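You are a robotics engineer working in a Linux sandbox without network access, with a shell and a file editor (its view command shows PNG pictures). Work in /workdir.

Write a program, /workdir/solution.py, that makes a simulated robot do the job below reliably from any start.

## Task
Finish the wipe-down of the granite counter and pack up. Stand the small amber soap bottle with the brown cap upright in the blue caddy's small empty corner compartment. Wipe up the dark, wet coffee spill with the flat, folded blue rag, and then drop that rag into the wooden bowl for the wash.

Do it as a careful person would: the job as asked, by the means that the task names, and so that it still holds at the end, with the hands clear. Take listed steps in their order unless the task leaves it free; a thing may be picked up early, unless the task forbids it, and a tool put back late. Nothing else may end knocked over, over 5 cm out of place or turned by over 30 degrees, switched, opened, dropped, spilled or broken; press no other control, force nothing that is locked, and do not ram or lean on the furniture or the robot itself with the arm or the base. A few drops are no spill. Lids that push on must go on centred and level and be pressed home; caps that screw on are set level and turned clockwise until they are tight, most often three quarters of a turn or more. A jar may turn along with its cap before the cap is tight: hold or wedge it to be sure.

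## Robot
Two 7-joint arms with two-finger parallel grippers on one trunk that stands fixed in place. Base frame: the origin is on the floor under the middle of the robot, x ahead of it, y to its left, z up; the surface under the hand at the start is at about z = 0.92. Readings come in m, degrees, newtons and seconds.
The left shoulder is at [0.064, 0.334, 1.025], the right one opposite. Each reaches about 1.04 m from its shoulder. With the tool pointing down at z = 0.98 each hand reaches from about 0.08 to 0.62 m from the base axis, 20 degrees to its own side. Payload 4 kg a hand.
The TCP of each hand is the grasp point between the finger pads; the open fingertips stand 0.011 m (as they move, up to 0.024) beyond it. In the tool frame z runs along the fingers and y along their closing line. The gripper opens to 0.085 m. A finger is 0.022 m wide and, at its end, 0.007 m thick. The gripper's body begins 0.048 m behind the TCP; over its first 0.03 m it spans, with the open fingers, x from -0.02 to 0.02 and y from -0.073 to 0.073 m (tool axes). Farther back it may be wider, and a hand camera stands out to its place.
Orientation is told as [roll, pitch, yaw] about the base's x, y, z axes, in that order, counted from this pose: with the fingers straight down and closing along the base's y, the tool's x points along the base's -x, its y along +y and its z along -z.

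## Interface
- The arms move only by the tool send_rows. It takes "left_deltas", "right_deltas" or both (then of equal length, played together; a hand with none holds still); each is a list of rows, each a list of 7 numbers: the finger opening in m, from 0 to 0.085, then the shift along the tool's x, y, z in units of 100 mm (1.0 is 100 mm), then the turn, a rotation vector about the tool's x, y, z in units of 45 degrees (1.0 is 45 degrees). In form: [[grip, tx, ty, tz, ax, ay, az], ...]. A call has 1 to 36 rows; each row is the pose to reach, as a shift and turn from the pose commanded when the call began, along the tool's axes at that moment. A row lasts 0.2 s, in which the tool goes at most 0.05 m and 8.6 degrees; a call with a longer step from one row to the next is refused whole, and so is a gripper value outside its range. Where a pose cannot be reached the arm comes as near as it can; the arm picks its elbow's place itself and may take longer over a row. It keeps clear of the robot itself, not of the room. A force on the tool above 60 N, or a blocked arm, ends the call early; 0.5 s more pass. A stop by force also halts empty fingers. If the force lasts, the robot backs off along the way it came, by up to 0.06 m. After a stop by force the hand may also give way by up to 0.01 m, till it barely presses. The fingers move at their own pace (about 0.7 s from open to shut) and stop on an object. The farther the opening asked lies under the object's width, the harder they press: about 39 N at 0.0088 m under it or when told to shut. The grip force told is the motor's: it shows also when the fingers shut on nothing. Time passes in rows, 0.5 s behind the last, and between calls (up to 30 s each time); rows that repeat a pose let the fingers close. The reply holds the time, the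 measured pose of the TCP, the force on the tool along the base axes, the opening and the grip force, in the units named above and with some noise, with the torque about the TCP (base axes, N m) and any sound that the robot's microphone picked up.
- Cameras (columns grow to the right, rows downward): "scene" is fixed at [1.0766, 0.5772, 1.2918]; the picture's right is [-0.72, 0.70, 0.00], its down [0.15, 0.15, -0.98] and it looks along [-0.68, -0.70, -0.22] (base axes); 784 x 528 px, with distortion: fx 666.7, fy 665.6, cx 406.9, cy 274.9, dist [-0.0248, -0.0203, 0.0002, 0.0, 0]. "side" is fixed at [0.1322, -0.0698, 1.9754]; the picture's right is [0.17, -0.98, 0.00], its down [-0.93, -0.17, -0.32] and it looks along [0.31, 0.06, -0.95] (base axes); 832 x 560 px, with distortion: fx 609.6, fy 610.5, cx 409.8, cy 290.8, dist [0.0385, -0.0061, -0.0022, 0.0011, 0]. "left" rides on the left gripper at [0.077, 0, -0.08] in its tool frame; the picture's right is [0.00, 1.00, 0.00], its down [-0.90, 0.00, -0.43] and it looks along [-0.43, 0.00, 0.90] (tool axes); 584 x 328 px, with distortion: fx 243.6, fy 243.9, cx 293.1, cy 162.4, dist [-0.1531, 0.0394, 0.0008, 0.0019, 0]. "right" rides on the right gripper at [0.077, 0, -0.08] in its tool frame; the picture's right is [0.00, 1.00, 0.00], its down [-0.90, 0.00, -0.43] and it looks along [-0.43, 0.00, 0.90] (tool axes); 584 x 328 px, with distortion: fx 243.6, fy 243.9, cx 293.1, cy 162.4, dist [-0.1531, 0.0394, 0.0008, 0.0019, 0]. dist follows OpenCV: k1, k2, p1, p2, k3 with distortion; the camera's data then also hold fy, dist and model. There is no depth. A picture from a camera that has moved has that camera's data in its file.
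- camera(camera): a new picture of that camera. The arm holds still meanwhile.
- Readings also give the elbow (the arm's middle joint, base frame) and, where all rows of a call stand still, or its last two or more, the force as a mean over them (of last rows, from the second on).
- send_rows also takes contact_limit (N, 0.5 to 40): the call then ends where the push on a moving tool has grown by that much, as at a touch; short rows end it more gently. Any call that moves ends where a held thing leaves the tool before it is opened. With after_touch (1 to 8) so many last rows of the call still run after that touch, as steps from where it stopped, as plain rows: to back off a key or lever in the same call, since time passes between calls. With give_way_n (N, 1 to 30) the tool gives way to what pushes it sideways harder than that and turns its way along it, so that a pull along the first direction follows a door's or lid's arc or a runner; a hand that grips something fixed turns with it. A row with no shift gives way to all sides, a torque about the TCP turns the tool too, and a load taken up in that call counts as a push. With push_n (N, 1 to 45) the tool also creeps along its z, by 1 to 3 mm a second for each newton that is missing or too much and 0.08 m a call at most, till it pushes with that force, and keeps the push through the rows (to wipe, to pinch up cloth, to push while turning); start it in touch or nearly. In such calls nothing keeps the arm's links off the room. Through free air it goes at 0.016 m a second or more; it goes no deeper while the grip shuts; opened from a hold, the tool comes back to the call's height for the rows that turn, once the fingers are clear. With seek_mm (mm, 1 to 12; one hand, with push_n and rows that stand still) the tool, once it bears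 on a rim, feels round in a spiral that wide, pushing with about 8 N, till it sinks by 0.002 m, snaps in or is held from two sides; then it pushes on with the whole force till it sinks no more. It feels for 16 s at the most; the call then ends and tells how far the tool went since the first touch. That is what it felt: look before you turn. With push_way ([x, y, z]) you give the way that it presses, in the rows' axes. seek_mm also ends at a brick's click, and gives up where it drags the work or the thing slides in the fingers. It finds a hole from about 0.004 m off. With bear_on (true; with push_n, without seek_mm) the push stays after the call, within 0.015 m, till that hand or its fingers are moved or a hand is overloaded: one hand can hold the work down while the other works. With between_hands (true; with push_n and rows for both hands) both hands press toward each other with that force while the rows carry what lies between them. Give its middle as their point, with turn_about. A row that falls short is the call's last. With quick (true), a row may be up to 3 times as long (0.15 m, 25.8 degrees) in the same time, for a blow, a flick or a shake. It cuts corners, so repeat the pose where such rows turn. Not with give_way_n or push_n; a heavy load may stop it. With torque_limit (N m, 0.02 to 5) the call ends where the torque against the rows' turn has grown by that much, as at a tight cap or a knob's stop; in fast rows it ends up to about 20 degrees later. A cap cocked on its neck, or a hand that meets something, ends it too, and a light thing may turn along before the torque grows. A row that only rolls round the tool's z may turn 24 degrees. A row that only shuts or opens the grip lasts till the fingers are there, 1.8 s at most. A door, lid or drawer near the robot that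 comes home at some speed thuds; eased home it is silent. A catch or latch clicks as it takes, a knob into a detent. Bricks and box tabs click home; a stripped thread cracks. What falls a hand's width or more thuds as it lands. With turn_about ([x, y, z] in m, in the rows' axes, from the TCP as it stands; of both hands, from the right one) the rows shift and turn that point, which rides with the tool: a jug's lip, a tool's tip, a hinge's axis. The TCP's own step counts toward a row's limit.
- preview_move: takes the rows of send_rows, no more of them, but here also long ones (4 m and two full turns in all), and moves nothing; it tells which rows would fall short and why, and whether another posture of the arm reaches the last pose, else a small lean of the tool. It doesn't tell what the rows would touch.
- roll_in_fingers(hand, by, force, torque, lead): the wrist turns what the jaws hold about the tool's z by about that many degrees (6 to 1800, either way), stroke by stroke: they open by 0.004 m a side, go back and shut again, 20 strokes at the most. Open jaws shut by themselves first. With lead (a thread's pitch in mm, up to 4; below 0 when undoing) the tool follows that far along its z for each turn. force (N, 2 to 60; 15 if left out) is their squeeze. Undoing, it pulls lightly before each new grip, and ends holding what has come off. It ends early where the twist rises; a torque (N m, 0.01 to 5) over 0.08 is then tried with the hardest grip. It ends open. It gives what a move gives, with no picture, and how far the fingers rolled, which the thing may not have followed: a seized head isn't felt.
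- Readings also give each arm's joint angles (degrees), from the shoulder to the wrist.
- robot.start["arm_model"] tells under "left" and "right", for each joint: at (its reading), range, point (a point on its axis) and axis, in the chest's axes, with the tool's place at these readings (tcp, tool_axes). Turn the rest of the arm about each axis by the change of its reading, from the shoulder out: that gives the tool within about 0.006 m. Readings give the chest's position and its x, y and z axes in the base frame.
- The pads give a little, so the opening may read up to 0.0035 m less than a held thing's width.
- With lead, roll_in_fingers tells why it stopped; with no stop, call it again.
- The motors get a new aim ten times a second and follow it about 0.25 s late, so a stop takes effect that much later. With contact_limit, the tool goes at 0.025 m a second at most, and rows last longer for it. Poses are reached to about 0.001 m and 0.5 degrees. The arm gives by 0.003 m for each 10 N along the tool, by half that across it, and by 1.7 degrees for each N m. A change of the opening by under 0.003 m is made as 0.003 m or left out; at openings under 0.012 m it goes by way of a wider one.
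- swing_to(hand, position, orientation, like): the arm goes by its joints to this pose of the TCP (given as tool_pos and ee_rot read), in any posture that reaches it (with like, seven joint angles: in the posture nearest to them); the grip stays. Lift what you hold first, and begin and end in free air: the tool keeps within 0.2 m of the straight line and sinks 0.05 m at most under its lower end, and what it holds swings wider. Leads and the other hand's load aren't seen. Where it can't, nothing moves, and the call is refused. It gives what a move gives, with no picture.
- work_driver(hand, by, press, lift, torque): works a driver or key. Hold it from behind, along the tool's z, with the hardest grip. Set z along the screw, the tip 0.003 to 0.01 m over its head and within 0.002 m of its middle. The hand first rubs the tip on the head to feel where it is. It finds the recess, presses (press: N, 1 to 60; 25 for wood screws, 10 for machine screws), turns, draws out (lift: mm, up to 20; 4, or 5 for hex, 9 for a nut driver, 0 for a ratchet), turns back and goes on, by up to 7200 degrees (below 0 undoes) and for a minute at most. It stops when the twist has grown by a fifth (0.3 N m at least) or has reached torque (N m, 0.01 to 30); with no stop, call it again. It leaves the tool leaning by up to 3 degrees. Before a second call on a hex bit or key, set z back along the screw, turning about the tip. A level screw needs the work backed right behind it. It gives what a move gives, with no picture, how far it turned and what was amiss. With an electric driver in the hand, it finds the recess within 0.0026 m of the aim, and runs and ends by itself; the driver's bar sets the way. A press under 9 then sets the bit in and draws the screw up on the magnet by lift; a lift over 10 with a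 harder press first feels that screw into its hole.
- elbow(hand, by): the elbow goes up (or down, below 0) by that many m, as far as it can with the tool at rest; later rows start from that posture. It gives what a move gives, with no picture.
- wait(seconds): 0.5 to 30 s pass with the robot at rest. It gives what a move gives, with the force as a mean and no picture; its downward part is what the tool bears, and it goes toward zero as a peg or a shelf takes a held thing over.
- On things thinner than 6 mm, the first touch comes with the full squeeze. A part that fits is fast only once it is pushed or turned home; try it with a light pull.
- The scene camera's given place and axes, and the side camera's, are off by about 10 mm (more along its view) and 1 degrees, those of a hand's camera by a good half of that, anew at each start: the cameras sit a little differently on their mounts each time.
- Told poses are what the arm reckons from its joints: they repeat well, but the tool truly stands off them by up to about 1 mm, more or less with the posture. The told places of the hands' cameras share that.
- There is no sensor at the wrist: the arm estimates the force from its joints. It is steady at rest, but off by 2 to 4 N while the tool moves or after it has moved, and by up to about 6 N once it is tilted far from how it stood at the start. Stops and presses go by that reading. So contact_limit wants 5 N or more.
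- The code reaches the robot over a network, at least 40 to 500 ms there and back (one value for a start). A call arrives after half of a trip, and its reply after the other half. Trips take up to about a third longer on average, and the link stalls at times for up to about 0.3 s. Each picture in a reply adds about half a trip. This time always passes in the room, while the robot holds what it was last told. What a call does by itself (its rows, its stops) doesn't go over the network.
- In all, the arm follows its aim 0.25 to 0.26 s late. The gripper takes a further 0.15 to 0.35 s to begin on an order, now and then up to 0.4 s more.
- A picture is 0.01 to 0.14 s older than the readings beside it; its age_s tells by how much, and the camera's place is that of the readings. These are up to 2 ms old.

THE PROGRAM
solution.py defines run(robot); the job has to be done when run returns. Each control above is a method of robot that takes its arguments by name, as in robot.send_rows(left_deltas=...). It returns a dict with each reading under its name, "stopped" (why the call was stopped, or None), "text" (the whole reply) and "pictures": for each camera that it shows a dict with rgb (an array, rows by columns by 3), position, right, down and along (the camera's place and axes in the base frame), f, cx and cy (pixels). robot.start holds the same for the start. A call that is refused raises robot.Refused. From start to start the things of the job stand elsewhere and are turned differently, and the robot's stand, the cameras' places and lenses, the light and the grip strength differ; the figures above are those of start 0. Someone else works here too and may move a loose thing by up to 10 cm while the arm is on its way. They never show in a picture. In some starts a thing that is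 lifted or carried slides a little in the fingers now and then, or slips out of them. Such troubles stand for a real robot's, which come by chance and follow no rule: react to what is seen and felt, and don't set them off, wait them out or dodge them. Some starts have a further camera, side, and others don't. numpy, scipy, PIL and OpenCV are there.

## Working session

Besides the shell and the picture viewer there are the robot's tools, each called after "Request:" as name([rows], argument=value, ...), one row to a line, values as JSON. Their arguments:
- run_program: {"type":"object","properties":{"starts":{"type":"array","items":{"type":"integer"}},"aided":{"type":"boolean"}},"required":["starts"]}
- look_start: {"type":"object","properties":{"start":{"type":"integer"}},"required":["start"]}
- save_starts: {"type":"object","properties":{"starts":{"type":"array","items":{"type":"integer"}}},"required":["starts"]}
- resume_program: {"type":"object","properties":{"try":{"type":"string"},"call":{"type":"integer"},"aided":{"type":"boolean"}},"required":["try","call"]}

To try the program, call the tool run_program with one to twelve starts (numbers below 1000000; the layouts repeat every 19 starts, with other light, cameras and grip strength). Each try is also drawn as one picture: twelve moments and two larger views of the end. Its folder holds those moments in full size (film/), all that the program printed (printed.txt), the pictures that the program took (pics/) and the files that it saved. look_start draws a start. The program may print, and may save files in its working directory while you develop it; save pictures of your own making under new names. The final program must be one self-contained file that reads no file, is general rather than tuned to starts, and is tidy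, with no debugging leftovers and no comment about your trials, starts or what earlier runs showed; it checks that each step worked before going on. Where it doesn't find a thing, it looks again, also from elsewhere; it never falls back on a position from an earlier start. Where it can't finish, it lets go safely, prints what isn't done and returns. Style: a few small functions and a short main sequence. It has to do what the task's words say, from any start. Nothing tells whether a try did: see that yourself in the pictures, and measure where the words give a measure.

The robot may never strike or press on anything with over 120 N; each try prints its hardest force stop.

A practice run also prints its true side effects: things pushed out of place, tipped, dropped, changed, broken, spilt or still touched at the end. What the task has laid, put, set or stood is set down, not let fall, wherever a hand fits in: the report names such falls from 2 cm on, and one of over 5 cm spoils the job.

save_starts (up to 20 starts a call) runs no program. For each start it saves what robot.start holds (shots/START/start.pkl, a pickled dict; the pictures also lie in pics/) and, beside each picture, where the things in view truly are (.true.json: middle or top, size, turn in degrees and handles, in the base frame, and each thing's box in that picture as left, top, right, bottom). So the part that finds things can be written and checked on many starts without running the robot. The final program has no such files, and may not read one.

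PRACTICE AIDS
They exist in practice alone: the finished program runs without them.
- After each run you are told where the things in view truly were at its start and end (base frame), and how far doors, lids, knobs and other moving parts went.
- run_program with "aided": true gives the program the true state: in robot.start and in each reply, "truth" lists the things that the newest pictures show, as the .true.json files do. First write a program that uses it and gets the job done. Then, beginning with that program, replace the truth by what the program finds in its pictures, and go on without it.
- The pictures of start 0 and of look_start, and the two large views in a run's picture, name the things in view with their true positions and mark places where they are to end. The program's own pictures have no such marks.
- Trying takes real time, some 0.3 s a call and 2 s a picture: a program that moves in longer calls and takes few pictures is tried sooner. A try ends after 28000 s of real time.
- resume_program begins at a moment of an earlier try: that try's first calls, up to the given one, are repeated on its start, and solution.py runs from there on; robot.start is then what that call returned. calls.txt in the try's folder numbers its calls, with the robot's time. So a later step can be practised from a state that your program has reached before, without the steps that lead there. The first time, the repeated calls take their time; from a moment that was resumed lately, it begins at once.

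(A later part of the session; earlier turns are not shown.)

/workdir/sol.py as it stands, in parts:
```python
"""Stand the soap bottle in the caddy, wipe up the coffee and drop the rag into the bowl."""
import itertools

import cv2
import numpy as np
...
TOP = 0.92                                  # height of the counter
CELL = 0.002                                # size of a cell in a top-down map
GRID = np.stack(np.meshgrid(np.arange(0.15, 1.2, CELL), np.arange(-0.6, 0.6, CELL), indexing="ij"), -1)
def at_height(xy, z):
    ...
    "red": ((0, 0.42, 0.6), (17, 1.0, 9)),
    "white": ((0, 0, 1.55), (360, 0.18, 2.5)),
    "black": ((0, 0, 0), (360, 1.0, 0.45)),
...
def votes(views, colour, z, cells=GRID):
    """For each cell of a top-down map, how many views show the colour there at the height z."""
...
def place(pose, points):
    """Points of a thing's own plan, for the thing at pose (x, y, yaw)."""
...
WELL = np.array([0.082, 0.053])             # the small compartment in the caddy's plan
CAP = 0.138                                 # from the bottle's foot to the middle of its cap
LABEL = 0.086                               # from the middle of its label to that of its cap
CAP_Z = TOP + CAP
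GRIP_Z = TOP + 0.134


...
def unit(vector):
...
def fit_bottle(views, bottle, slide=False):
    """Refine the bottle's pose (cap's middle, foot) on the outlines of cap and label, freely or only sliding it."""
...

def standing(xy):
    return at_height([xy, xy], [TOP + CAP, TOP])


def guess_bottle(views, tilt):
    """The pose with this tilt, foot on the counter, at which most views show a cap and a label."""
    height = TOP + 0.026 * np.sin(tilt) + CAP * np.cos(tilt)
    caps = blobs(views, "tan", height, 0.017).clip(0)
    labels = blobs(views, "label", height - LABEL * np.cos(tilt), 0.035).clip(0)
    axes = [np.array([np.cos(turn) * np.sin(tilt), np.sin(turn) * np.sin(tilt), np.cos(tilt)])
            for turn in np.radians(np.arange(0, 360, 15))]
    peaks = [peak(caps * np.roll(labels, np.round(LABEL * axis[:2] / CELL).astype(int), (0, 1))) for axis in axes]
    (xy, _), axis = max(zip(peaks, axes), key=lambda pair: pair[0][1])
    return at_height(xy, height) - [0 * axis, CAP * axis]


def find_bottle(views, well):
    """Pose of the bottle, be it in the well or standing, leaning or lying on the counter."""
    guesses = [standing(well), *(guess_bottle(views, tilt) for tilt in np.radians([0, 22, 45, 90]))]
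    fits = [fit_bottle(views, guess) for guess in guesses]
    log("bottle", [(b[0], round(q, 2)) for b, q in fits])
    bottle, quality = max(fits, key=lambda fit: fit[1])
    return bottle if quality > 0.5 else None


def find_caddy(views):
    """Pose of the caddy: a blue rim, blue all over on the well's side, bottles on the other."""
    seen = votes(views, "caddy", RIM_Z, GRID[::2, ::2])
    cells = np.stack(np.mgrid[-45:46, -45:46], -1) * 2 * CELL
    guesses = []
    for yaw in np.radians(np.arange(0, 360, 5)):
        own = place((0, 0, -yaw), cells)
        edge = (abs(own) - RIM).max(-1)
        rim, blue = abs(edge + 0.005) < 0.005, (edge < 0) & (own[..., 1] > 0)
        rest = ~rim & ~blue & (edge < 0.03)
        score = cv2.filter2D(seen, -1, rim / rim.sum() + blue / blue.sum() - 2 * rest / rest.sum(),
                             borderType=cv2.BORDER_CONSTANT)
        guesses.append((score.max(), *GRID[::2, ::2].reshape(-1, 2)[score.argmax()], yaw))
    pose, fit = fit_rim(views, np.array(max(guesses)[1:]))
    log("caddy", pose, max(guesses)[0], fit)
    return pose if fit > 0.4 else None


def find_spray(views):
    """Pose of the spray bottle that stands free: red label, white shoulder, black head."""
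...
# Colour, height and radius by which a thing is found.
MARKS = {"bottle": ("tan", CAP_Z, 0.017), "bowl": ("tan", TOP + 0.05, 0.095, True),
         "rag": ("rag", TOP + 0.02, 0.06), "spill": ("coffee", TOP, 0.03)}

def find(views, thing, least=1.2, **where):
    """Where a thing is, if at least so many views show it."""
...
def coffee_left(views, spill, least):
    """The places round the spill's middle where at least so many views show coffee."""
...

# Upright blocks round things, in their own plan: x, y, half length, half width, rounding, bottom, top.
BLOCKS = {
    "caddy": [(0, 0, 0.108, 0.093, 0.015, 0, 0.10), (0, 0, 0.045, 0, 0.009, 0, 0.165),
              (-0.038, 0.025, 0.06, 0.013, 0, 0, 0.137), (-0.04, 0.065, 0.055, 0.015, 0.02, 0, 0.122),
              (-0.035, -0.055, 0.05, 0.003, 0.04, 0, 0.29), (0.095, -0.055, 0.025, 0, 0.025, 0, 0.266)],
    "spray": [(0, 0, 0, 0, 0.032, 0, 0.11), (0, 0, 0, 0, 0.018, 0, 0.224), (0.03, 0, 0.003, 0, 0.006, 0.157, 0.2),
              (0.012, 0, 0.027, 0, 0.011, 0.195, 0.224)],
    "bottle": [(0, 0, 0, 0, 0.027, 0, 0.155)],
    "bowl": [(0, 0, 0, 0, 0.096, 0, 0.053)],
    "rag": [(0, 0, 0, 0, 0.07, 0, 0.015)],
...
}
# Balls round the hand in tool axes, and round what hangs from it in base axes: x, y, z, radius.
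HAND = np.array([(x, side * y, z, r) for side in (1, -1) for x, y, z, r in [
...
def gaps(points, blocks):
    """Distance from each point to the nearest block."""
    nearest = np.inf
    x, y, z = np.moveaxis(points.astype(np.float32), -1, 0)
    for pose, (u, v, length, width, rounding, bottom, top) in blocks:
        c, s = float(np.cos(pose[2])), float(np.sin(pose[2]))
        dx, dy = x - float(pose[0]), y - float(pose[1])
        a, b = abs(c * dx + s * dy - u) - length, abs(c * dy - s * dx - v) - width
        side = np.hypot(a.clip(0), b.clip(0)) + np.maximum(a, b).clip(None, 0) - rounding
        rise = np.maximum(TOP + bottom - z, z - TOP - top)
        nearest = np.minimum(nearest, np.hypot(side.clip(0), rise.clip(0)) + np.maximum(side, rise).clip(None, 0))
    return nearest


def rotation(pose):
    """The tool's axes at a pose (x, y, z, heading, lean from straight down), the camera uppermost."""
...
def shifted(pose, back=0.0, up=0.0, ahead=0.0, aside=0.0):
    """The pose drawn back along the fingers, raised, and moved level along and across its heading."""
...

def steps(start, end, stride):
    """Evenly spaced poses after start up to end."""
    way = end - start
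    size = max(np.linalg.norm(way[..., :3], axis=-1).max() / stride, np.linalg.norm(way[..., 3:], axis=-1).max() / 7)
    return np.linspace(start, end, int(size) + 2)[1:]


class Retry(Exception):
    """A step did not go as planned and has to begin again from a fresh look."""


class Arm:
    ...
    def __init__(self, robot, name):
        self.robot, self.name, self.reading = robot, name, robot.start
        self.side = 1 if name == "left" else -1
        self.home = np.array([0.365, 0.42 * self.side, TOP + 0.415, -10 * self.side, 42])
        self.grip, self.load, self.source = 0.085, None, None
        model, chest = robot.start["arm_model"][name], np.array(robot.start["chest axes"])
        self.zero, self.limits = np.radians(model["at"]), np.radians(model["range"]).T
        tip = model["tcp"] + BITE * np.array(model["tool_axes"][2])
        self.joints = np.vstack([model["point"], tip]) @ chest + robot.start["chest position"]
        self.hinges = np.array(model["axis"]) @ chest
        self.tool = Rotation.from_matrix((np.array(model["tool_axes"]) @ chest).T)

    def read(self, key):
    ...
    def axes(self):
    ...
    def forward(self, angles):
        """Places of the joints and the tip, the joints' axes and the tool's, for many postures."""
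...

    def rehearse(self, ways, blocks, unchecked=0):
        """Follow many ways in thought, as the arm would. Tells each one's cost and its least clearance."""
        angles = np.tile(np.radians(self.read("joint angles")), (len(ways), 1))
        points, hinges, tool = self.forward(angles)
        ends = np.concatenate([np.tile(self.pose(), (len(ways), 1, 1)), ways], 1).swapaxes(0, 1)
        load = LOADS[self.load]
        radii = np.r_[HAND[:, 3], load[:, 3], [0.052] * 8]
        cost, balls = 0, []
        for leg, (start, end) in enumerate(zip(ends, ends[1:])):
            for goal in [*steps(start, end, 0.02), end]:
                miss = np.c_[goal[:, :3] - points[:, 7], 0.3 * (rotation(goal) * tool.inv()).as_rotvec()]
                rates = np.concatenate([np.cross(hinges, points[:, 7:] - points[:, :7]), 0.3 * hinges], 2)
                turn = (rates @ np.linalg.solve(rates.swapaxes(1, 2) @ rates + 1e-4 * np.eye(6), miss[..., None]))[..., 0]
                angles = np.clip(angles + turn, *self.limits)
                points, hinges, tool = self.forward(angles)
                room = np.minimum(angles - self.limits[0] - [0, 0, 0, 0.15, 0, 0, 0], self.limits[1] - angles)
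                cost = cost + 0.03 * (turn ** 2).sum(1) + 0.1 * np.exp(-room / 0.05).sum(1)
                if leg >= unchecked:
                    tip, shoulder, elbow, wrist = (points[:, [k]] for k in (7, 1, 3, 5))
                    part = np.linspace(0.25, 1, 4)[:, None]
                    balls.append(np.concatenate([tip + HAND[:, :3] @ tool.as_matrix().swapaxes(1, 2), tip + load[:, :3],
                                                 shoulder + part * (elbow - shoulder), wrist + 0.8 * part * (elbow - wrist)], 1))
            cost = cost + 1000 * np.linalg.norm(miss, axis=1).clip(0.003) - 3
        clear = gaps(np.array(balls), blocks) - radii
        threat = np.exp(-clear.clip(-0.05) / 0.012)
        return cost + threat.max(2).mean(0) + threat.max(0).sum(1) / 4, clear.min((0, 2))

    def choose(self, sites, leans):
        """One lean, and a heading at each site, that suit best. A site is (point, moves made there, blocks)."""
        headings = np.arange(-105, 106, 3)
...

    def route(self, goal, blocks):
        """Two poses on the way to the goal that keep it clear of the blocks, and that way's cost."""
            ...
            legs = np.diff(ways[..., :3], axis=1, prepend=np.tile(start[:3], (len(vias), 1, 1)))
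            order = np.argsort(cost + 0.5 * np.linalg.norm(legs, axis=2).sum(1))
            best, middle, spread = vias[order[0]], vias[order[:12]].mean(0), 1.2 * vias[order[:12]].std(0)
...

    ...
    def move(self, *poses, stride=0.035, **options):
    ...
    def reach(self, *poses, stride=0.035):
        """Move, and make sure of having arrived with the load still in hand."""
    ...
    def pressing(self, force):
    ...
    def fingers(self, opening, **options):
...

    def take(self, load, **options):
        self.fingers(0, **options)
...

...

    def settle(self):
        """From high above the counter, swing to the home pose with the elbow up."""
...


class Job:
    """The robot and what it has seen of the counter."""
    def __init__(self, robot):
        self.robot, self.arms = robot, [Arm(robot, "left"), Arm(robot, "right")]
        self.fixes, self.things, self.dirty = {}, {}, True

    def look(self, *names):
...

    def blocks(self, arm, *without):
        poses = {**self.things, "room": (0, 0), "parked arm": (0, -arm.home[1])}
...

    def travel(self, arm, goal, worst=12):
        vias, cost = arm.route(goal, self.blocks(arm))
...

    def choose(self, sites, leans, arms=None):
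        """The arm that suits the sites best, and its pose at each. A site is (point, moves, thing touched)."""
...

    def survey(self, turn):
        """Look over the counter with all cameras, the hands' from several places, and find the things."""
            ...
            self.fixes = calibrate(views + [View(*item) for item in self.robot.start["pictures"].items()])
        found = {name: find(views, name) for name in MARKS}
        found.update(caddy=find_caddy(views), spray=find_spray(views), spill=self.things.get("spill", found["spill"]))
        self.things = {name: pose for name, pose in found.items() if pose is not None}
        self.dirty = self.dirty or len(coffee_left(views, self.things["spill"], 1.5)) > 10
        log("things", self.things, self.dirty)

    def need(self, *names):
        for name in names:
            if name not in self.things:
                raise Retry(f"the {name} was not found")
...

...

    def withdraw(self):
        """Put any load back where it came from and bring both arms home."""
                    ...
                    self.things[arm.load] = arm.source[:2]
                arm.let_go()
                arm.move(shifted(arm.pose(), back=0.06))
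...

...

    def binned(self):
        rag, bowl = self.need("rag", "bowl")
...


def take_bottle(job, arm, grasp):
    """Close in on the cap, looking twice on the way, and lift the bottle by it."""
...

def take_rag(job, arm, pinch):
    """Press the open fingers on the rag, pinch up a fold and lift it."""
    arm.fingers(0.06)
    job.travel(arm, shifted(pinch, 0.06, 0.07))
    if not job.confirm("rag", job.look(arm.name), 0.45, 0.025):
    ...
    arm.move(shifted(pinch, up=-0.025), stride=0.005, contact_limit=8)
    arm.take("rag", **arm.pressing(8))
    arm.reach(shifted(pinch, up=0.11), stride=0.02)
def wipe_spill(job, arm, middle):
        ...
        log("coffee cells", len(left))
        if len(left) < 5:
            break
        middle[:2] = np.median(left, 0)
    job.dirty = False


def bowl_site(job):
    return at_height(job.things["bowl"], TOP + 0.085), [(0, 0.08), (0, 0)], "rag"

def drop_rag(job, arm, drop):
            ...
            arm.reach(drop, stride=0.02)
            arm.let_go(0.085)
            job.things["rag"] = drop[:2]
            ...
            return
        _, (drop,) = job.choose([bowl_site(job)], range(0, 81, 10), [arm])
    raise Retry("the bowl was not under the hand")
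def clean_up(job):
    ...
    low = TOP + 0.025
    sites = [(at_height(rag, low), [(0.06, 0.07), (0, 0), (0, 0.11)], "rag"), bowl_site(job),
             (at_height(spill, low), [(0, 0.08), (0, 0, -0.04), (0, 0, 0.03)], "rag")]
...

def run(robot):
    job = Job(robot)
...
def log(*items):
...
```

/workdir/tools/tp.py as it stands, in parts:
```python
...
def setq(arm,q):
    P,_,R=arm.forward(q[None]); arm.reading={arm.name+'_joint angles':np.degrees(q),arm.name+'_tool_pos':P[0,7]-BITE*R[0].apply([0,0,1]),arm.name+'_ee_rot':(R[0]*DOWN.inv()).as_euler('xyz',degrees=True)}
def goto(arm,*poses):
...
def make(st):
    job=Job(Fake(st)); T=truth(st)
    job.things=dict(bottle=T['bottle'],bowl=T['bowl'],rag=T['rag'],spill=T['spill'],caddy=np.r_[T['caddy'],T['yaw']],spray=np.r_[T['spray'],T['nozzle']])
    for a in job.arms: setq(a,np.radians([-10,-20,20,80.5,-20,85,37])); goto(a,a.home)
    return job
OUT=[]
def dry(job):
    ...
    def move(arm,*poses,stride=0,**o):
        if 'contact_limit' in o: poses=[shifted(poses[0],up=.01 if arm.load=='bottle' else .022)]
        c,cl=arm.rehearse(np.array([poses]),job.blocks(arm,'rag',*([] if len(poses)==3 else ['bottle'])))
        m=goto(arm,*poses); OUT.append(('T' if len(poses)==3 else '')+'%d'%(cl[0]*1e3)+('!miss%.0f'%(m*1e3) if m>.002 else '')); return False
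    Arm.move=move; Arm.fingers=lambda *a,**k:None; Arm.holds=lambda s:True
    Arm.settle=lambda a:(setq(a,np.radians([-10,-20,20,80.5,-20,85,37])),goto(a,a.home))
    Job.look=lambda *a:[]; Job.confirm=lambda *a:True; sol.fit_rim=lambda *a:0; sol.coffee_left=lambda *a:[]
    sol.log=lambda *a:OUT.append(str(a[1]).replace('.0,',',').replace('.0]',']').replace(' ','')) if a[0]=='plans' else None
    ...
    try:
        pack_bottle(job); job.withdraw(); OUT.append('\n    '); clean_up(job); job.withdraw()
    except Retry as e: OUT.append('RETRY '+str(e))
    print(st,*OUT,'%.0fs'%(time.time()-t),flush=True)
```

View /workdir/out/td.png

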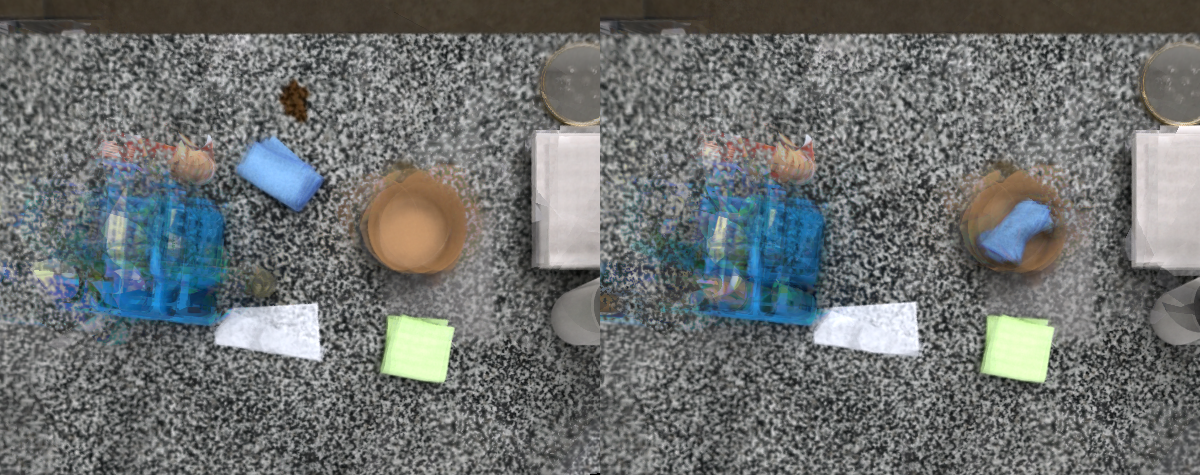

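```bash
cd /workdir; python3 - <<'E'
s=open('/workdir/sol.py').read()
def sub(a,b,new):
    global s
    i=s.index(a); j=s.index(b,i); s=s[:i]+new+s[j:]
def rep(a,b):
    global s
    assert s.count(a)==1,(s.count(a),a); s=s.replace(a,b)
rep("import itertools\n","import itertools\nfrom collections import namedtuple\n")
rep('''    "white": ((0, 0, 1.55)''','''    "grey": ((0, 0, 0.25), (360, 0.2, 1.55)),
    "white": ((0, 0, 1.55)''')
rep('''CAP_Z = TOP + CAP
GRIP_Z = TOP + 0.134
''','''UP = np.array([0, 0, 1.0])
''')
sub("def standing(xy):","def guess_bottle",'''def axis_of(bottle):
    return unit(bottle[0] - bottle[1])


''')
sub("def find_bottle(views, well):","def find_caddy",'''def find_bottle(views, well):
    """Pose of the bottle, be it in the well or standing, leaning or lying on the counter."""
    bottle, quality = fit_bottle(views, well + [CAP * UP, 0 * UP])
    log("well", bottle, quality)
    if quality < 0.7:
        fits = [fit_bottle(views, guess_bottle(views, tilt)) for tilt in np.radians([0, 22, 45, 90])]
        log("bottle", [(b, round(q, 2)) for b, q in fits])
        bottle, quality = max(fits, key=lambda fit: fit[1])
    if axis_of(bottle)[2] > 0.99:
        bottle[1] = bottle[0] - CAP * UP
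    return bottle if quality > 0.7 else None


def well_of(caddy, along=0.0):
    """Middle of the small compartment's floor, or a point beside it along the caddy."""
    return at_height(place(caddy, WELL + [along, 0]), TOP + 0.004)


''')
rep('''MARKS = {"bottle": ("tan", CAP_Z, 0.017), "bowl": ("tan", TOP + 0.05, 0.095, True),
         "rag": ("rag", TOP + 0.02, 0.06), "spill": ("coffee", TOP, 0.03)}''','''MARKS = {"bowl": ("tan", TOP + 0.05, 0.095, True), "rag": ("rag", TOP + 0.02, 0.06), "spill": ("coffee", TOP, 0.03)}''')
rep('''# Upright blocks round things, in their own plan: x, y, half length, half width, rounding, bottom, top.
''','''def bare_reach(views):
    """Top-down map of how far the bare granite reaches round each place."""
    return CELL * ndimage.distance_transform_edt(cv2.GaussianBlur(votes(views, "grey", TOP), (0, 0), 4) > 2)


# Upright blocks round things, in their own plan: x, y, half length, half width, rounding, bottom, top, any wall.
''')
rep('''    "bottle": [(0, 0, 0, 0, 0.027, 0, 0.155)],
    "bowl": [(0, 0, 0, 0, 0.096, 0, 0.053)],''','''    "bowl": [(0, 0, 0, 0, 0.096, 0, 0.053, 0.025)],''')
sub("# Balls round the hand","BITE = ",'''# Balls round the hand, in tool axes with the fingers shut: x, y, z, radius, share of the opening added to y.
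HAND = np.array([(x, side * y, z, radius, side * share) for side in (1, -1) for x, y, z, radius, share in [
    (0, 0.001, 0.003, 0.011, 0.5), (0, 0.005, -0.019, 0.012, 0.5), (0, 0.018, -0.041, 0.014, 0.5),
    (0, 0.032, -0.062, 0.014, 0.3), (0, 0.046, -0.084, 0.014, 0.1), (0, 0.018, -0.079, 0.023, 0),
    (0.06, 0.025, -0.154, 0.025, 0)]] + [(x, 0, z, radius, 0) for x, z, radius in [
        (0.077, -0.094, 0.023), (-0.048, -0.099, 0.023), (0, -0.12, 0.04), (0, -0.16, 0.042),
        (0, -0.21, 0.046), (0, -0.26, 0.055), (0, -0.32, 0.062)]])
# Balls round a load: share of the way from its top to its bottom, radius.
LOADS = {None: [], "rag": [(0.2, 0.065)], "bottle": [(0, 0.018), (0.33, 0.028), (0.58, 0.028), (0.81, 0.028)]}
''')
rep("rounding, bottom, top) in blocks:","rounding, bottom, top, *wall) in blocks:")
rep('''        rise = np.maximum(TOP + bottom - z''','''        if wall:
            side = np.maximum(side, -side - wall[0])
        rise = np.maximum(TOP + bottom - z''')
rep('''def steps(start, end, stride):''','''def slope(axis, heading):
    """How many degrees an axis tilts from upright toward a heading."""
    heading = np.radians(heading)
    return np.degrees(np.arctan2(axis[0] * np.cos(heading) + axis[1] * np.sin(heading), axis[2]))


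def steps(start, end, stride):''')
rep('''class Retry(Exception):''','''# A place of work: the moves made there (as in shifted), the thing touched and the way that it points.
Site = namedtuple("Site", "point moves touched axis", defaults=[UP])


class Retry(Exception):''')
rep("self.grip, self.load, self.source = 0.085, None, None","self.grip, self.load, self.ends = 0.085, None, np.zeros((2, 3))")
rep('''    def rehearse(self, ways''','''    def balls(self):
        """Balls round the hand and its load, in tool axes."""
        opening = self.read("opening") if self.load else self.grip
        top, bottom = self.ends
        return np.array([(x, y + share * opening, z, radius) for x, y, z, radius, share in HAND]
                        + [(*top + share * (bottom - top), radius) for share, radius in LOADS[self.load]])

    def rehearse(self, ways''')
rep('''        load = LOADS[self.load]
        radii = np.r_[HAND[:, 3], load[:, 3], [0.052] * 8]
''','''        hand = self.balls()
''')
rep("tip + HAND[:, :3] @ tool.as_matrix().swapaxes(1, 2), tip + load[:, :3],\n                                                 shoulder","tip + hand[:, :3] @ tool.as_matrix().swapaxes(1, 2),\n                                                 shoulder")
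rep("blocks) - radii","blocks) - np.r_[hand[:, 3], [0.052] * 8]")
rep("[0, 0, 0, 0.15, 0, 0, 0]","[0, 0, 0, 0.3, 0, 0, 0]")
sub("    def choose(self, sites, leans):","    def route(",'''    def choose(self, sites, blocks, leans, span):
        """One lean to the thing handled, and a heading at each site, that suit best: their cost and poses."""
        costs, options = [], []
        for site, near in zip(sites, blocks):
            poses = np.array([(*site.point, heading, lean - slope(site.axis, heading))
                              for lean in leans for heading in range(-span, span + 1, 3)])
            cost, _ = self.rehearse(np.stack([shifted(poses, *move) for move in site.moves], 1), near, unchecked=1)
            askew = rotation(poses).apply([0, 1, 0]) @ site.axis
            costs.append((cost + 30 * askew ** 2).reshape(len(leans), -1))
            options.append(poses.reshape(len(leans), -1, 5))
        total = np.min(costs, 2).sum(0) + 0.004 * np.abs(leans)
        best = total.argmin()
        return total[best], [poses[best, cost[best].argmin()] for poses, cost in zip(options, costs)]

''')
rep('''            order = np.argsort(cost + 0.5 * np.linalg.norm(legs, axis=2).sum(1))''','''            height = vias[..., 2].sum(1) * (self.load == "bottle")
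            order = np.argsort(cost + 0.5 * np.linalg.norm(legs, axis=2).sum(1) + 2 * height)''')
sub("    def take(self, load, **options):","    def settle(",'''    def take(self, load, ends, **options):
        """Shut the fingers on a load, which lines up between them."""
        self.fingers(0, **options)
        self.load = load
        self.note(ends)
        self.ends[:, 1] = 0

    def note(self, ends):
        """Remember how the load's top and bottom lie in the hand."""
        self.ends = self.axes().inv().apply(ends - self.pose()[:3])

    def carried(self, pose):
        """Where the load's top and bottom are when the hand is at the pose."""
        return pose[:3] + rotation(pose).apply(self.ends)

    def upright(self, heading, point):
        """The pose at which the load is upright with its bottom at the point."""
        pose = np.array([0, 0, 0, heading, 0.0])
        pose[4] = slope(axis_of(self.carried(pose)), heading)
        pose[:3] = point - self.carried(pose)[1]
        return pose

    def holds(self):
        return self.read("opening") > {"bottle": 0.015, "rag": 0.002}[self.load]

    def let_go(self):
        opening = self.read("opening") + 0.018 if self.load == "bottle" else 0.07
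        self.load = None
        self.fingers(min(opening, 0.085))

''')
rep("self.fixes, self.things, self.dirty = {}, {}, True","self.fixes, self.things, self.bare, self.dirty = {}, {}, None, True")
sub("    def blocks(self, arm, *without):","    def travel(",'''    def blocks(self, arm, touched=None):
        """What the arm has to keep clear of."""
        poses = {**self.things, "room": (0, 0), "parked arm": (0, -arm.home[1])}
        poses = {name: pose for name, pose in poses.items() if name not in (touched, arm.load)}
        bottle = np.linspace(*poses.pop("bottle"), 5) if "bottle" in poses else []
        return ([((*pose, 0), block) for name, pose in poses.items() for block in BLOCKS.get(name, [])]
                + [((x, y, 0), (0, 0, 0, 0, 0.027, 0, z + 0.022 - TOP)) for x, y, z in bottle])

''')
sub("    def choose(self, sites, leans, arms=None):","    def survey(",'''    def choose(self, sites, leans, opening=None, arms=None, span=105):
        """The arm that suits the sites best, and its pose at each."""
        arms, plans = arms or self.arms, []
        for arm in arms:
            arm.grip = opening or arm.grip
            plans.append(arm.choose(sites, [self.blocks(arm, site.touched) for site in sites], leans, span))
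        log("plans", [(round(float(c), 2), [p[3:].round().tolist() for p in poses]) for c, poses in plans])
        (cost, poses), arm = min(zip(plans, arms), key=lambda pair: pair[0][0])
        if cost > 12:
            raise Retry("no clear grasp")
        return arm, poses

    def free_spot(self, near):
        """A place on bare granite within easy reach, not far from a point."""
        remote = np.linalg.norm(GRID - [0.58, 0], axis=-1).clip(0.17) + 0.2 * np.linalg.norm(GRID - near[:2], axis=-1)
        return at_height(GRID.reshape(-1, 2)[(self.bare.clip(0, 0.085) - remote).argmax()], TOP)

''')
sub("        found = {name: find(views, name) for name in MARKS}","    def need(",'''        found = {name: find(views, name) for name in MARKS}
        caddy, spill = find_caddy(views), self.things.get("spill", found["spill"])
        found.update(caddy=caddy, spill=spill, spray=find_spray(views),
                     bottle=None if caddy is None else find_bottle(views, well_of(caddy)))
        self.things, self.bare = {name: pose for name, pose in found.items() if pose is not None}, bare_reach(views)
        self.dirty = self.dirty or len(coffee_left(views, spill, 1.5)) > 10
        log("things", self.things, self.dirty)

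''')
sub("    def withdraw(self):","    def binned(",'''    def put_down(self, arm):
        """Set the arm's load on a free spot, or else straight below, and draw back from it."""
        spot = arm.upright(0, self.free_spot(arm.pose()))
        try:
            site = Site(spot[:3], [(0, 0.04), (0, 0), (0.06, 0)], arm.load)
            _, (spot,) = self.choose([site], spot[4:], arms=[arm], span=171)
            self.travel(arm, shifted(spot, up=0.04))
        except Retry as trouble:
            print("Trouble:", trouble)
        if arm.holds():
            arm.move(shifted(arm.pose(), up=TOP + 0.01 - arm.pose()[2]), stride=0.01, contact_limit=7)
            ends = arm.carried(arm.pose())
            self.things[arm.load] = ends if arm.load == "bottle" else ends[0, :2]
        arm.let_go()
        arm.move(shifted(arm.pose(), back=0.06), stride=0.015)

    def withdraw(self):
        """Put any load down and bring both arms home."""
        for arm in self.arms:
            if arm.load and arm.holds():
                self.put_down(arm)
            arm.load = None
            if np.linalg.norm(arm.pose()[:3] - arm.home[:3]) > 0.02:
                self.travel(arm, arm.home, np.inf)
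                arm.settle()

    def packed(self):
        bottle, caddy = self.need("bottle", "caddy")
        off = bottle[0] - CAP * UP - well_of(caddy)
        return np.linalg.norm(off[:2]) < 0.025 and abs(off[2]) < 0.012

''')
sub("def take_bottle(","def take_rag(",'''def bottle_site(bottle, depth):
    """The site for a grip on the bottle, so far under the middle of its cap."""
    axis = axis_of(bottle)
    return Site(bottle[0] - depth * axis, [(0.07, 0.09), (0.06, 0), (0, 0), (0, 0.015)], "bottle", axis)


def take_bottle(job, arm, grasp):
    """Close in on the bottle, looking twice on the way, and lift it."""
    job.travel(arm, shifted(grasp, 0.07, 0.09))
    views = []
    for back, up in ((0.07, 0.09), (0.06, 0)):
        arm.reach(shifted(grasp, back, up), stride=0.02)
        views += job.look(arm.name)
        bottle, quality = fit_bottle(views, job.things["bottle"], slide=True)
        log("close", bottle[0], quality)
        if quality < 0.25 * len(views):
            raise Retry("the bottle has moved")
        grasp[:3] += bottle[0] - job.things["bottle"][0]
        job.things["bottle"] = bottle
    arm.reach(shifted(grasp, 0.05), grasp, stride=0.012)
    arm.take("bottle", bottle)
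    arm.reach(shifted(grasp, up=0.015), stride=0.005)


def stand_up(job):
    """Take the fallen bottle by its body and stand it on a free spot."""
    bottle, depth = job.things["bottle"], 0.055
    spot = Site(job.free_spot(bottle[1]) + (CAP - depth) * UP, [(0, 0.04), (0, 0), (0.06, 0)], "bottle")
    arm, (grasp, _) = job.choose([bottle_site(bottle, depth), spot], [-65, -55, 55, 65, 75, 85], 0.074, span=171)
    take_bottle(job, arm, grasp)
    job.put_down(arm)


def lower_into_well(job, arm, heading):
    """See how the bottle hangs in the hand and lower it into the well; on meeting the rim, try a little aside."""
    bottle, quality = fit_bottle(job.look(), arm.carried(arm.pose()))
    log("hover", arm.carried(arm.pose()), bottle, quality)
    if quality > 0.6:
        arm.note(bottle)
    for along in (0, 0.005, -0.005, 0.01, -0.01):
        seat = arm.upright(heading, well_of(job.things["caddy"], along))
        arm.reach(shifted(seat, up=0.112), stride=0.012)
        arm.move(shifted(seat, up=-0.012), stride=0.01, contact_limit=7)
        if arm.pose()[2] < seat[2] + 0.017:
            return
    raise Retry("the bottle did not go into the compartment")


def pack_bottle(job):
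    bottle, caddy = job.need("bottle", "caddy")
    depth = 0.004
    well = Site(well_of(caddy) + (CAP - depth) * UP, [(0, 0.12), (0, 0), (0.06, 0)], "bottle")
    arm, (grasp, seat) = job.choose([bottle_site(bottle, depth), well], range(43, 89, 5), 0.046)
    take_bottle(job, arm, grasp)
    job.travel(arm, shifted(seat, up=0.12))
    lower_into_well(job, arm, seat[3])
    job.things["bottle"] = arm.carried(arm.pose())
    arm.let_go()
    arm.reach(shifted(arm.pose(), back=0.06), stride=0.015)


''')
rep('''    arm.fingers(0.06)
''','')
rep('''arm.take("rag", **arm.pressing(8))''','''arm.take("rag", arm.pose()[:3] - [0 * UP, 0.07 * UP], **arm.pressing(8))''')
rep('''        if len(left) < 5:
            break
        middle[:2] = np.median(left, 0)
    job.dirty = False
''','''        if len(left) < 5:
            break
        middle[:2] = np.median(left, 0)
    job.dirty = False
''')
rep('''return at_height(job.things["bowl"], TOP + 0.085), [(0, 0.08), (0, 0)], "rag"''','''return Site(at_height(job.things["bowl"], TOP + 0.085), [(0, 0.08), (0, 0)], "rag")''')
rep("arm.let_go(0.085)","arm.let_go()")
rep("range(0, 81, 10), [arm])","range(0, 81, 10), arms=[arm])")
sub("    sites = [(at_height(rag, low)","    take_rag(job, arm, pinch)",'''    sites = [Site(at_height(rag, low), [(0.06, 0.07), (0, 0), (0, 0.11)], "rag"), bowl_site(job),
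             Site(at_height(spill, low), [(0, 0.08), (0, 0, -0.04), (0, 0, 0.03)], "rag")]
    arm, (pinch, drop, *wipe) = job.choose(sites if job.dirty else sites[:2], range(0, 66, 5), 0.06)
''')
sub("def run(robot):","# DEBUG",'''def next_step(job):
    """The step that the counter still calls for, if any."""
    if not job.packed():
        return pack_bottle if axis_of(job.things["bottle"])[2] > 0.7 else stand_up
    return clean_up if job.dirty or not job.binned() else None


def run(robot):
    job, step = Job(robot), pack_bottle
    for arm in job.arms:
        arm.reading = robot.send_rows(**{f"{arm.name}_deltas": [[0.085, 0, 0, -0.35 * k, 0, 0, 0] for k in (1, 2)]})
        arm.settle()
    for rounds_left in range(12, -1, -1):
        try:
            job.withdraw()
            job.survey(turn=(0, 15, -15)[rounds_left % 3])
            step = next_step(job)
            if not step or not rounds_left:
                break
            step(job)
        except (Retry, robot.Refused) as trouble:
            print("Trouble:", trouble)
            log("TROUBLE", trouble)
    print({None: "Done.", clean_up: "Not done: the wiping or the rag in the bowl."}.get(
        step, "Not done: the bottle in the caddy, the wiping, the rag in the bowl."))


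''')
open('/workdir/sol.py','w').write(s)
E
cd tools; python3 - <<'E'
s=open('tp.py').read()
s=s.replace("arm.name+'_joint angles':np.degrees(q),","arm.name+'_opening':np.float64(getattr(arm,'op',.03)),arm.name+'_joint angles':np.degrees(q),")
s=s.replace("bottle=T['bottle'],","bottle=at_height([T['bottle']]*2,[TOP+CAP,TOP]),")
s=s.replace("    for a in job.arms: setq","    job.bare=np.full(GRID.shape[:2],.1)\n    for a in job.arms: setq")
s=s.replace("poses=[shifted(poses[0],up=.01 if arm.load=='bottle' else .022)]","poses=[shifted(poses[0],up=(.012 if poses[0][2]>1 else (arm.pose()[2]-arm.carried(arm.pose())[1,2])-.01) if arm.load=='bottle' else .022)]")
s=s.replace("job.blocks(arm,'rag',*([] if len(poses)==3 else ['bottle']))","job.blocks(arm,'rag' if len(poses)==3 or arm.load=='rag' or poses[-1][2]<.95 and arm.grip==.06 else 'bottle')")
s=s.replace("('!miss%.0f'%(m*1e3) if m>.002 else '')","('!miss%.0f'%(m*1e3) if m>.002 else '')+('(z%.2f,%.2f)'%(poses[0][2],poses[1][2]) if len(poses)==3 and arm.load=='bottle' else '')+('[e%.0f]'%arm.read('joint angles')[3] if arm.read('joint angles')[3]<30 else '')")
s=s.replace("Arm.fingers=lambda *a,**k:None","Arm.fingers=lambda a,o,**k:setattr(a,'grip',o)")
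s=s.replace("sol.fit_rim=lambda *a:0;","sol.fit_bottle=lambda v,b,slide=0:(b,9);")
s=s.replace("OUT.append('\\n    '); clean_up(job); job.withdraw()","\n        if not os.environ.get('B'): OUT.append('\\n    '); clean_up(job); job.withdraw()")
open('tp.py','w').write(s)
E
(python3 tp.py 7 0 > /tmp/a.txt 2>&1 &  python3 tp.py 3 1 > /tmp/b.txt 2>&1; wait); cat /tmp/a.txt /tmp/b.txt
```

```text
7 [(2.87,[[-60,73],[78,73]]),(3.46,[[57,88],[45,88]])] T17[e23] 19[e23] 19 -1[e29] 0[e28] T3(z1.23,1.33) 14 -68 21 T13 
     [(430.7,[[33,65],[-36,65],[-15,65]]),(0.93,[[63,60],[15,60],[27,60]])] T121 37 18 -26 T37 -40 -44 -41 -24 T47 T52 6 38 T110 38s
0 [(1.06,[[-78,73],[-60,73]]),(0.56,[[6,43],[-48,43]])] T90 120 87 65 25 T18(z1.07,1.16) 14 -69 23 T25 
     [(0.41,[[-36,5],[-69,5],[-105,5]]),(0.37,[[27,0],[105,0],[105,0]])] T60 35 19 -26 T37 -40 -40 -40 -23 T44 T52 7 45 T109 33s
3 [(2.79,[[36,83],[78,83]]),(1.17,[[48,88],[45,88]])] T29 29 26 22[e28] 20[e27] T21(z1.11,1.40) 14 -68 27 T37 
     [(166.88,[[33,65],[-36,65],[-15,65]]),(0.94,[[63,60],[18,60],[18,60]])] T116 37 18 -26 T37 -40 -45 -41 -23 T49 T51 7 38 T110 52s
1 [(0.77,[[-54,63],[-63,63]]),(0.69,[[0,48],[-42,48]])] T85 84 81 49 25 T17(z1.08,1.16) 14 -69 20 T27 
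     [(0.38,[[18,0],[-39,0],[-105,0]]),(0.57,[[6,35],[57,35],[84,35]])] T66 35 19 -26 T38 -40 -40 -40 -23 T44 T53 7 45 T107 40s
```

```bash
cd /workdir; cat tools/dbg.py; python3 tools/blog.py runs/006_start3 9 14 q | cut -c1-200; python3 -c "
import pickle;d=pickle.load(open('shots/3/start.pkl','rb'));print(d['arm_model']['right']['range'],d['arm_model']['left']['range'])"
```

```text
from tp import *
def explain(arm,way,blocks):
    import copy
    save=arm.reading; goto(arm,way[0]); out=[]
    for p in way:
        m=goto(arm,p); q=np.radians(arm.read('joint angles'))[None]; P,h,t=arm.forward(q)
        tcp,sh,el,wr=(P[0,k] for k in (7,1,3,5)); part=np.linspace(.25,1,4)[:,None]
        B=np.vstack([tcp+t[0].apply(HAND[:,:3]),sh+part*(el-sh),wr+.8*part*(el-wr)]); r=np.r_[HAND[:,3],[.05]*8]
        G=np.array([gaps(B,[b])-r for b in blocks]); o=[]
        for f in np.argsort(G.ravel())[:3]:
            i,j=np.unravel_index(f,G.shape); o.append(f"{G[i,j]*1e3:.0f} ball{tuple(HAND[j].tolist()) if j<len(HAND) else j-len(HAND)} blk{blocks[i][1]}")
        print('  ',p,'miss %.3f'%m,np.round(np.degrees(q[0])),*o,sep=' ')
    arm.reading=save
if __name__=='__main__':
  for st in (3,7):
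    job=make(st); bottle,caddy=job.need('bottle','caddy')
    sites=[(at_height(bottle, GRIP_Z), [(0.07, 0.05), (0.07, 0), (0, 0), (0, 0.03)], ["bottle"]),(at_height(place(caddy, WELL), GRIP_Z + 0.005), [(0, 0.13), (0, 0), (0.06, 0)], ["bottle"])]
    arm=job.arms[0]; S=[(p,m,job.blocks(arm,*w)) for p,m,w in sites]; c,P=arm.choose(S,range(40,86,5)); print(st,c)
    for p,s in zip(P,S): explain(arm,[shifted(p,*m) for m in s[1]][:3],s[2])
    print(np.degrees(arm.limits))
p9 right [.938, .164, .99], 0
find bottle [.947 .174] 1.823
sent right [.947 .174 1.054 48. 88.] -> [.946 .174 1.054 48.101 87.901] F [-3. -2.4 -1.8] op .046 [21.9 78.8 2.2 18.5 -102. 27.3 102.2] 79.500 None 
fingers .0296 37.2 [.946 .174 1.054 48. 88.] [-3. -2.5 -1.6]
p10 right [.938, .164, .991], 0
sent right [.947 .174 1.066 48. 88.] -> [.947 .174 1.056 48.095 87.511] F [-3.4 -2.5 -4.6] op .0296 [22. 79.1 3.4 17.2 -10. 27.2 98.5] 83.600 None 
route right [.534 .212 1.184 45. 88.] cost .190 clear .020 
sent right [.534 .212 1.184 45. 88.] -> [.532 .214 1.191 44.603 88.42] F [-2.5 -1.4 -2.7] op .0296 [36.3 25.8 -22.2 107.7 -17.6 -43.5 22.5] 10.700 None 
p11 scene [.52, .201, 1.127], 1
p12 right [.52, .201, 1.127], 1
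p13 left [.52, .201, 1.127], 1
p14 side [.52, .201, 1.127], 1
refit (([.621, .257, 3.035]), np.float64(.6862316767374674))
sent right [.534 .212 1.049 45. 88.] -> [.533 .213 1.154 44.502 88.61] F [-3. -1.4 -.3] op .0296 [36.4 29.9 -22.1 11.4 -14.8 -5.1 2.5] 105.200 stopped in row 6 (right hand): the force on the tool chan
[[-175.0, 175.0], [-126.0, 126.0], [-175.0, 175.0], [2.0, 145.0], [-175.0, 175.0], [-117.0, 117.0], [-175.0, 175.0]] [[-175.0, 175.0], [-126.0, 126.0], [-175.0, 175.0], [2.0, 145.0], [-175.0, 175.0], [-117.0, 117.0], [-175.0, 175.0]]
```

```bash
cd /workdir/tools; cat > dbg.py <<'E'
from tp import *
def explain(arm,way,blocks,n=2,first=True):
    save=arm.reading; out=[]; H=arm.balls()
    for p in way:
        m=goto(arm,p); q=np.radians(arm.read('joint angles'))[None]; P,h,t=arm.forward(q)
        tcp,sh,el,wr=(P[0,k] for k in (7,1,3,5)); part=np.linspace(.25,1,4)[:,None]
        B=np.vstack([tcp+t[0].apply(H[:,:3]),sh+part*(el-sh),wr+.8*part*(el-wr)]); r=np.r_[H[:,3],[.052]*8]
        G=np.array([gaps(B,[b])-r for b in blocks]); o=[]
        for f in np.argsort(G.ravel())[:n]:
            i,j=np.unravel_index(f,G.shape); o.append(f"{G[i,j]*1e3:.0f}:{str(H[j,:3].round(2)).replace(' ','') if j<len(H) else 'arm%d'%(j-len(H))}>top{blocks[i][1][6]}")
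        print('  ',str(p).replace('  ',' '),'miss%.0f'%(m*1e3),np.degrees(q[0]).astype(int),'el',el.round(2),*o,sep=' ')
    arm.reading=save
if __name__=='__main__':
  for st in (3,7):
    job=make(st); site=bottle_site(job.things['bottle'],.004); arm=job.arms[0]; arm.grip=.046; bl=job.blocks(arm,'bottle')
    for L in (53,63,73,83):
        P=np.array([(*site.point,h,L) for h in range(-105,106,3)]); c,cl=arm.rehearse(np.stack([shifted(P,*m) for m in site.moves],1),bl,1)
        print(st,L,*['h%d c%.1f cl%.0f'%(P[i,3],c[i],cl[i]*1e3) for i in (c[:35].argmin(),35+c[35:].argmin())])
    c,P=arm.choose([site],[bl],range(43,89,5),105); explain(arm,[shifted(P[0],*m) for m in site.moves][:3],bl)
E
python3 dbg.py
```

```text
3 53 h-39 c26.3 cl-37 h18 c10.2 cl-19
3 63 h-51 c29.2 cl-39 h27 c5.5 cl-15
3 73 h-57 c8.5 cl-17 h33 c2.6 cl-6
3 83 h-57 c12.7 cl-34 h36 c1.8 cl1
   [ 0.879 0.126 1.146 33.  88.  ] miss0 [-128  -73 -100   42    9   42  -80] el [0.3  0.   1.14] 0:[0.-0.04-0.04]>top0.224 9:[0.-0.03-0.02]>top0.224
   [ 0.888 0.131 1.056 33.  88.  ] miss0 [-128  -82  -98   46    9   39  -88] el [ 0.31 -0.01  1.08] 14:[0.-0.04-0.04]>top0.2 20:[0.-0.05-0.06]>top0.2
   [ 0.938 0.164 1.054 33.  88.  ] miss0 [-137  -82  -99   34    8   41  -87] el [0.36 0.04 1.07] 9:[0.-0.05-0.08]>top0.2 16:[0.-0.05-0.08]>top0.224
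7 53 h-48 c15.9 cl-27 h21 c28.2 cl-39
7 63 h-54 c4.1 cl-6 h36 c15.4 cl-27
7 73 h-60 c2.1 cl-1 h42 c10.4 cl-20
7 83 h-48 c18.5 cl-31 h42 c8.6 cl-15
   [ 0.869  0.254  1.164 -60.   73.  ] miss0 [-13  61  16  23 -86  81  80] el [0.42 0.42 1.22] 19:[0.0.05-0.08]>top0.29 30:[0.0.-0.12]>top0.29
   [ 0.873  0.246  1.072 -60.   73.  ] miss0 [-11  63  14  36 -87  78  95] el [0.43 0.41 1.21] 20:[0.060.02-0.15]>top0.29 23:[0.0.-0.26]>top0.16
   [ 0.902  0.196  1.054 -60.   73.  ] miss0 [ -7  67  15  29 -88  73  91] el [0.45 0.39 1.18] -1:arm7>top0.266 3:[0.0.05-0.06]>top0.224
```

```bash
cd /workdir/tools; cat > tq.py <<'E'
from dbg import *
job=make(3); dry(job); arm=job.arms[1]; arm.grip=.046
g=np.r_[bottle_site(job.things['bottle'],.004).point,48,88]
take_bottle(job,arm,g); goal=np.array([.534,.213,1.178,45,88]); bl=job.blocks(arm)
for way in ([[.87,.04,1.09,45,88],[.56,.04,1.12,45,88],goal],[[.87,.04,1.09,45,88],[.58,.06,1.18,45,88],goal],[*arm.route(goal,bl)[0],goal]):
    way=np.array(way); print(arm.rehearse(way[None],bl)); explain(arm,way,bl)
E
python3 tq.py
```

```text
(array([67.429]), array([-0.001]))
   [ 0.87 0.04 1.09 45.  88. ] miss0 [  11   54   -5   69 -129   40  142] el [ 0.39 -0.27  1.27] 19:[-0.110.0.]>top0.015 46:[-0.110.0.]>top-0.012
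   [ 0.56 0.04 1.12 45.  88. ] miss0 [  23   23   -5  129 -161   61  173] el [ 0.22 -0.27  1.41] 76:[-0.110.0.]>top-0.012 86:[-0.110.0.]>top0.1
   [ 0.534 0.213 1.178 45.  88.  ] miss61 [  66   25   19  110 -175   41  175] el [ 0.14 -0.17  1.4 ] 16:[-0.110.0.]>top0.1 34:[-0.110.0.]>top0.165
(array([68.151]), array([0.018]))
   [ 0.87 0.04 1.09 45.  88. ] miss0 [  11   54   -5   69 -129   40  142] el [ 0.39 -0.27  1.27] 19:[-0.110.0.]>top0.015 46:[-0.110.0.]>top-0.012
   [ 0.58 0.06 1.18 45.  88. ] miss0 [  24   17   -5  120 -159   47  168] el [ 0.18 -0.28  1.43] 77:[-0.110.0.]>top0.122 78:[-0.110.0.]>top0.1
   [ 0.534 0.213 1.178 45.  88.  ] miss61 [  65   25   18  110 -175   41  175] el [ 0.14 -0.17  1.4 ] 17:[-0.110.0.]>top0.1 34:[-0.110.0.]>top0.165
(array([1.532]), array([0.021]))
   [ 0.823 -0.066 1.111 47.431 88.  ] miss0 [   0   46   -4   82 -119   52  139] el [ 0.36 -0.33  1.32] 48:[-0.110.0.]>top0.015 63:[-0.110.0.]>top0.053
   [ 0.824 0.145 1.395 38.327 88.  ] miss0 [ 34  41  20  37 -62  21  47] el [ 0.29 -0.17  1.34] 116:[-0.110.0.]>top0.224 120:[-0.110.0.]>top0.224
   [ 0.534 0.213 1.178 45.  88.  ] miss0 [  9  44 -68 107 -25 -55  57] el [ 0.35 -0.29  1.33] 22:[-0.110.0.]>top0.1 27:[-0.110.0.]>top0.122
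```

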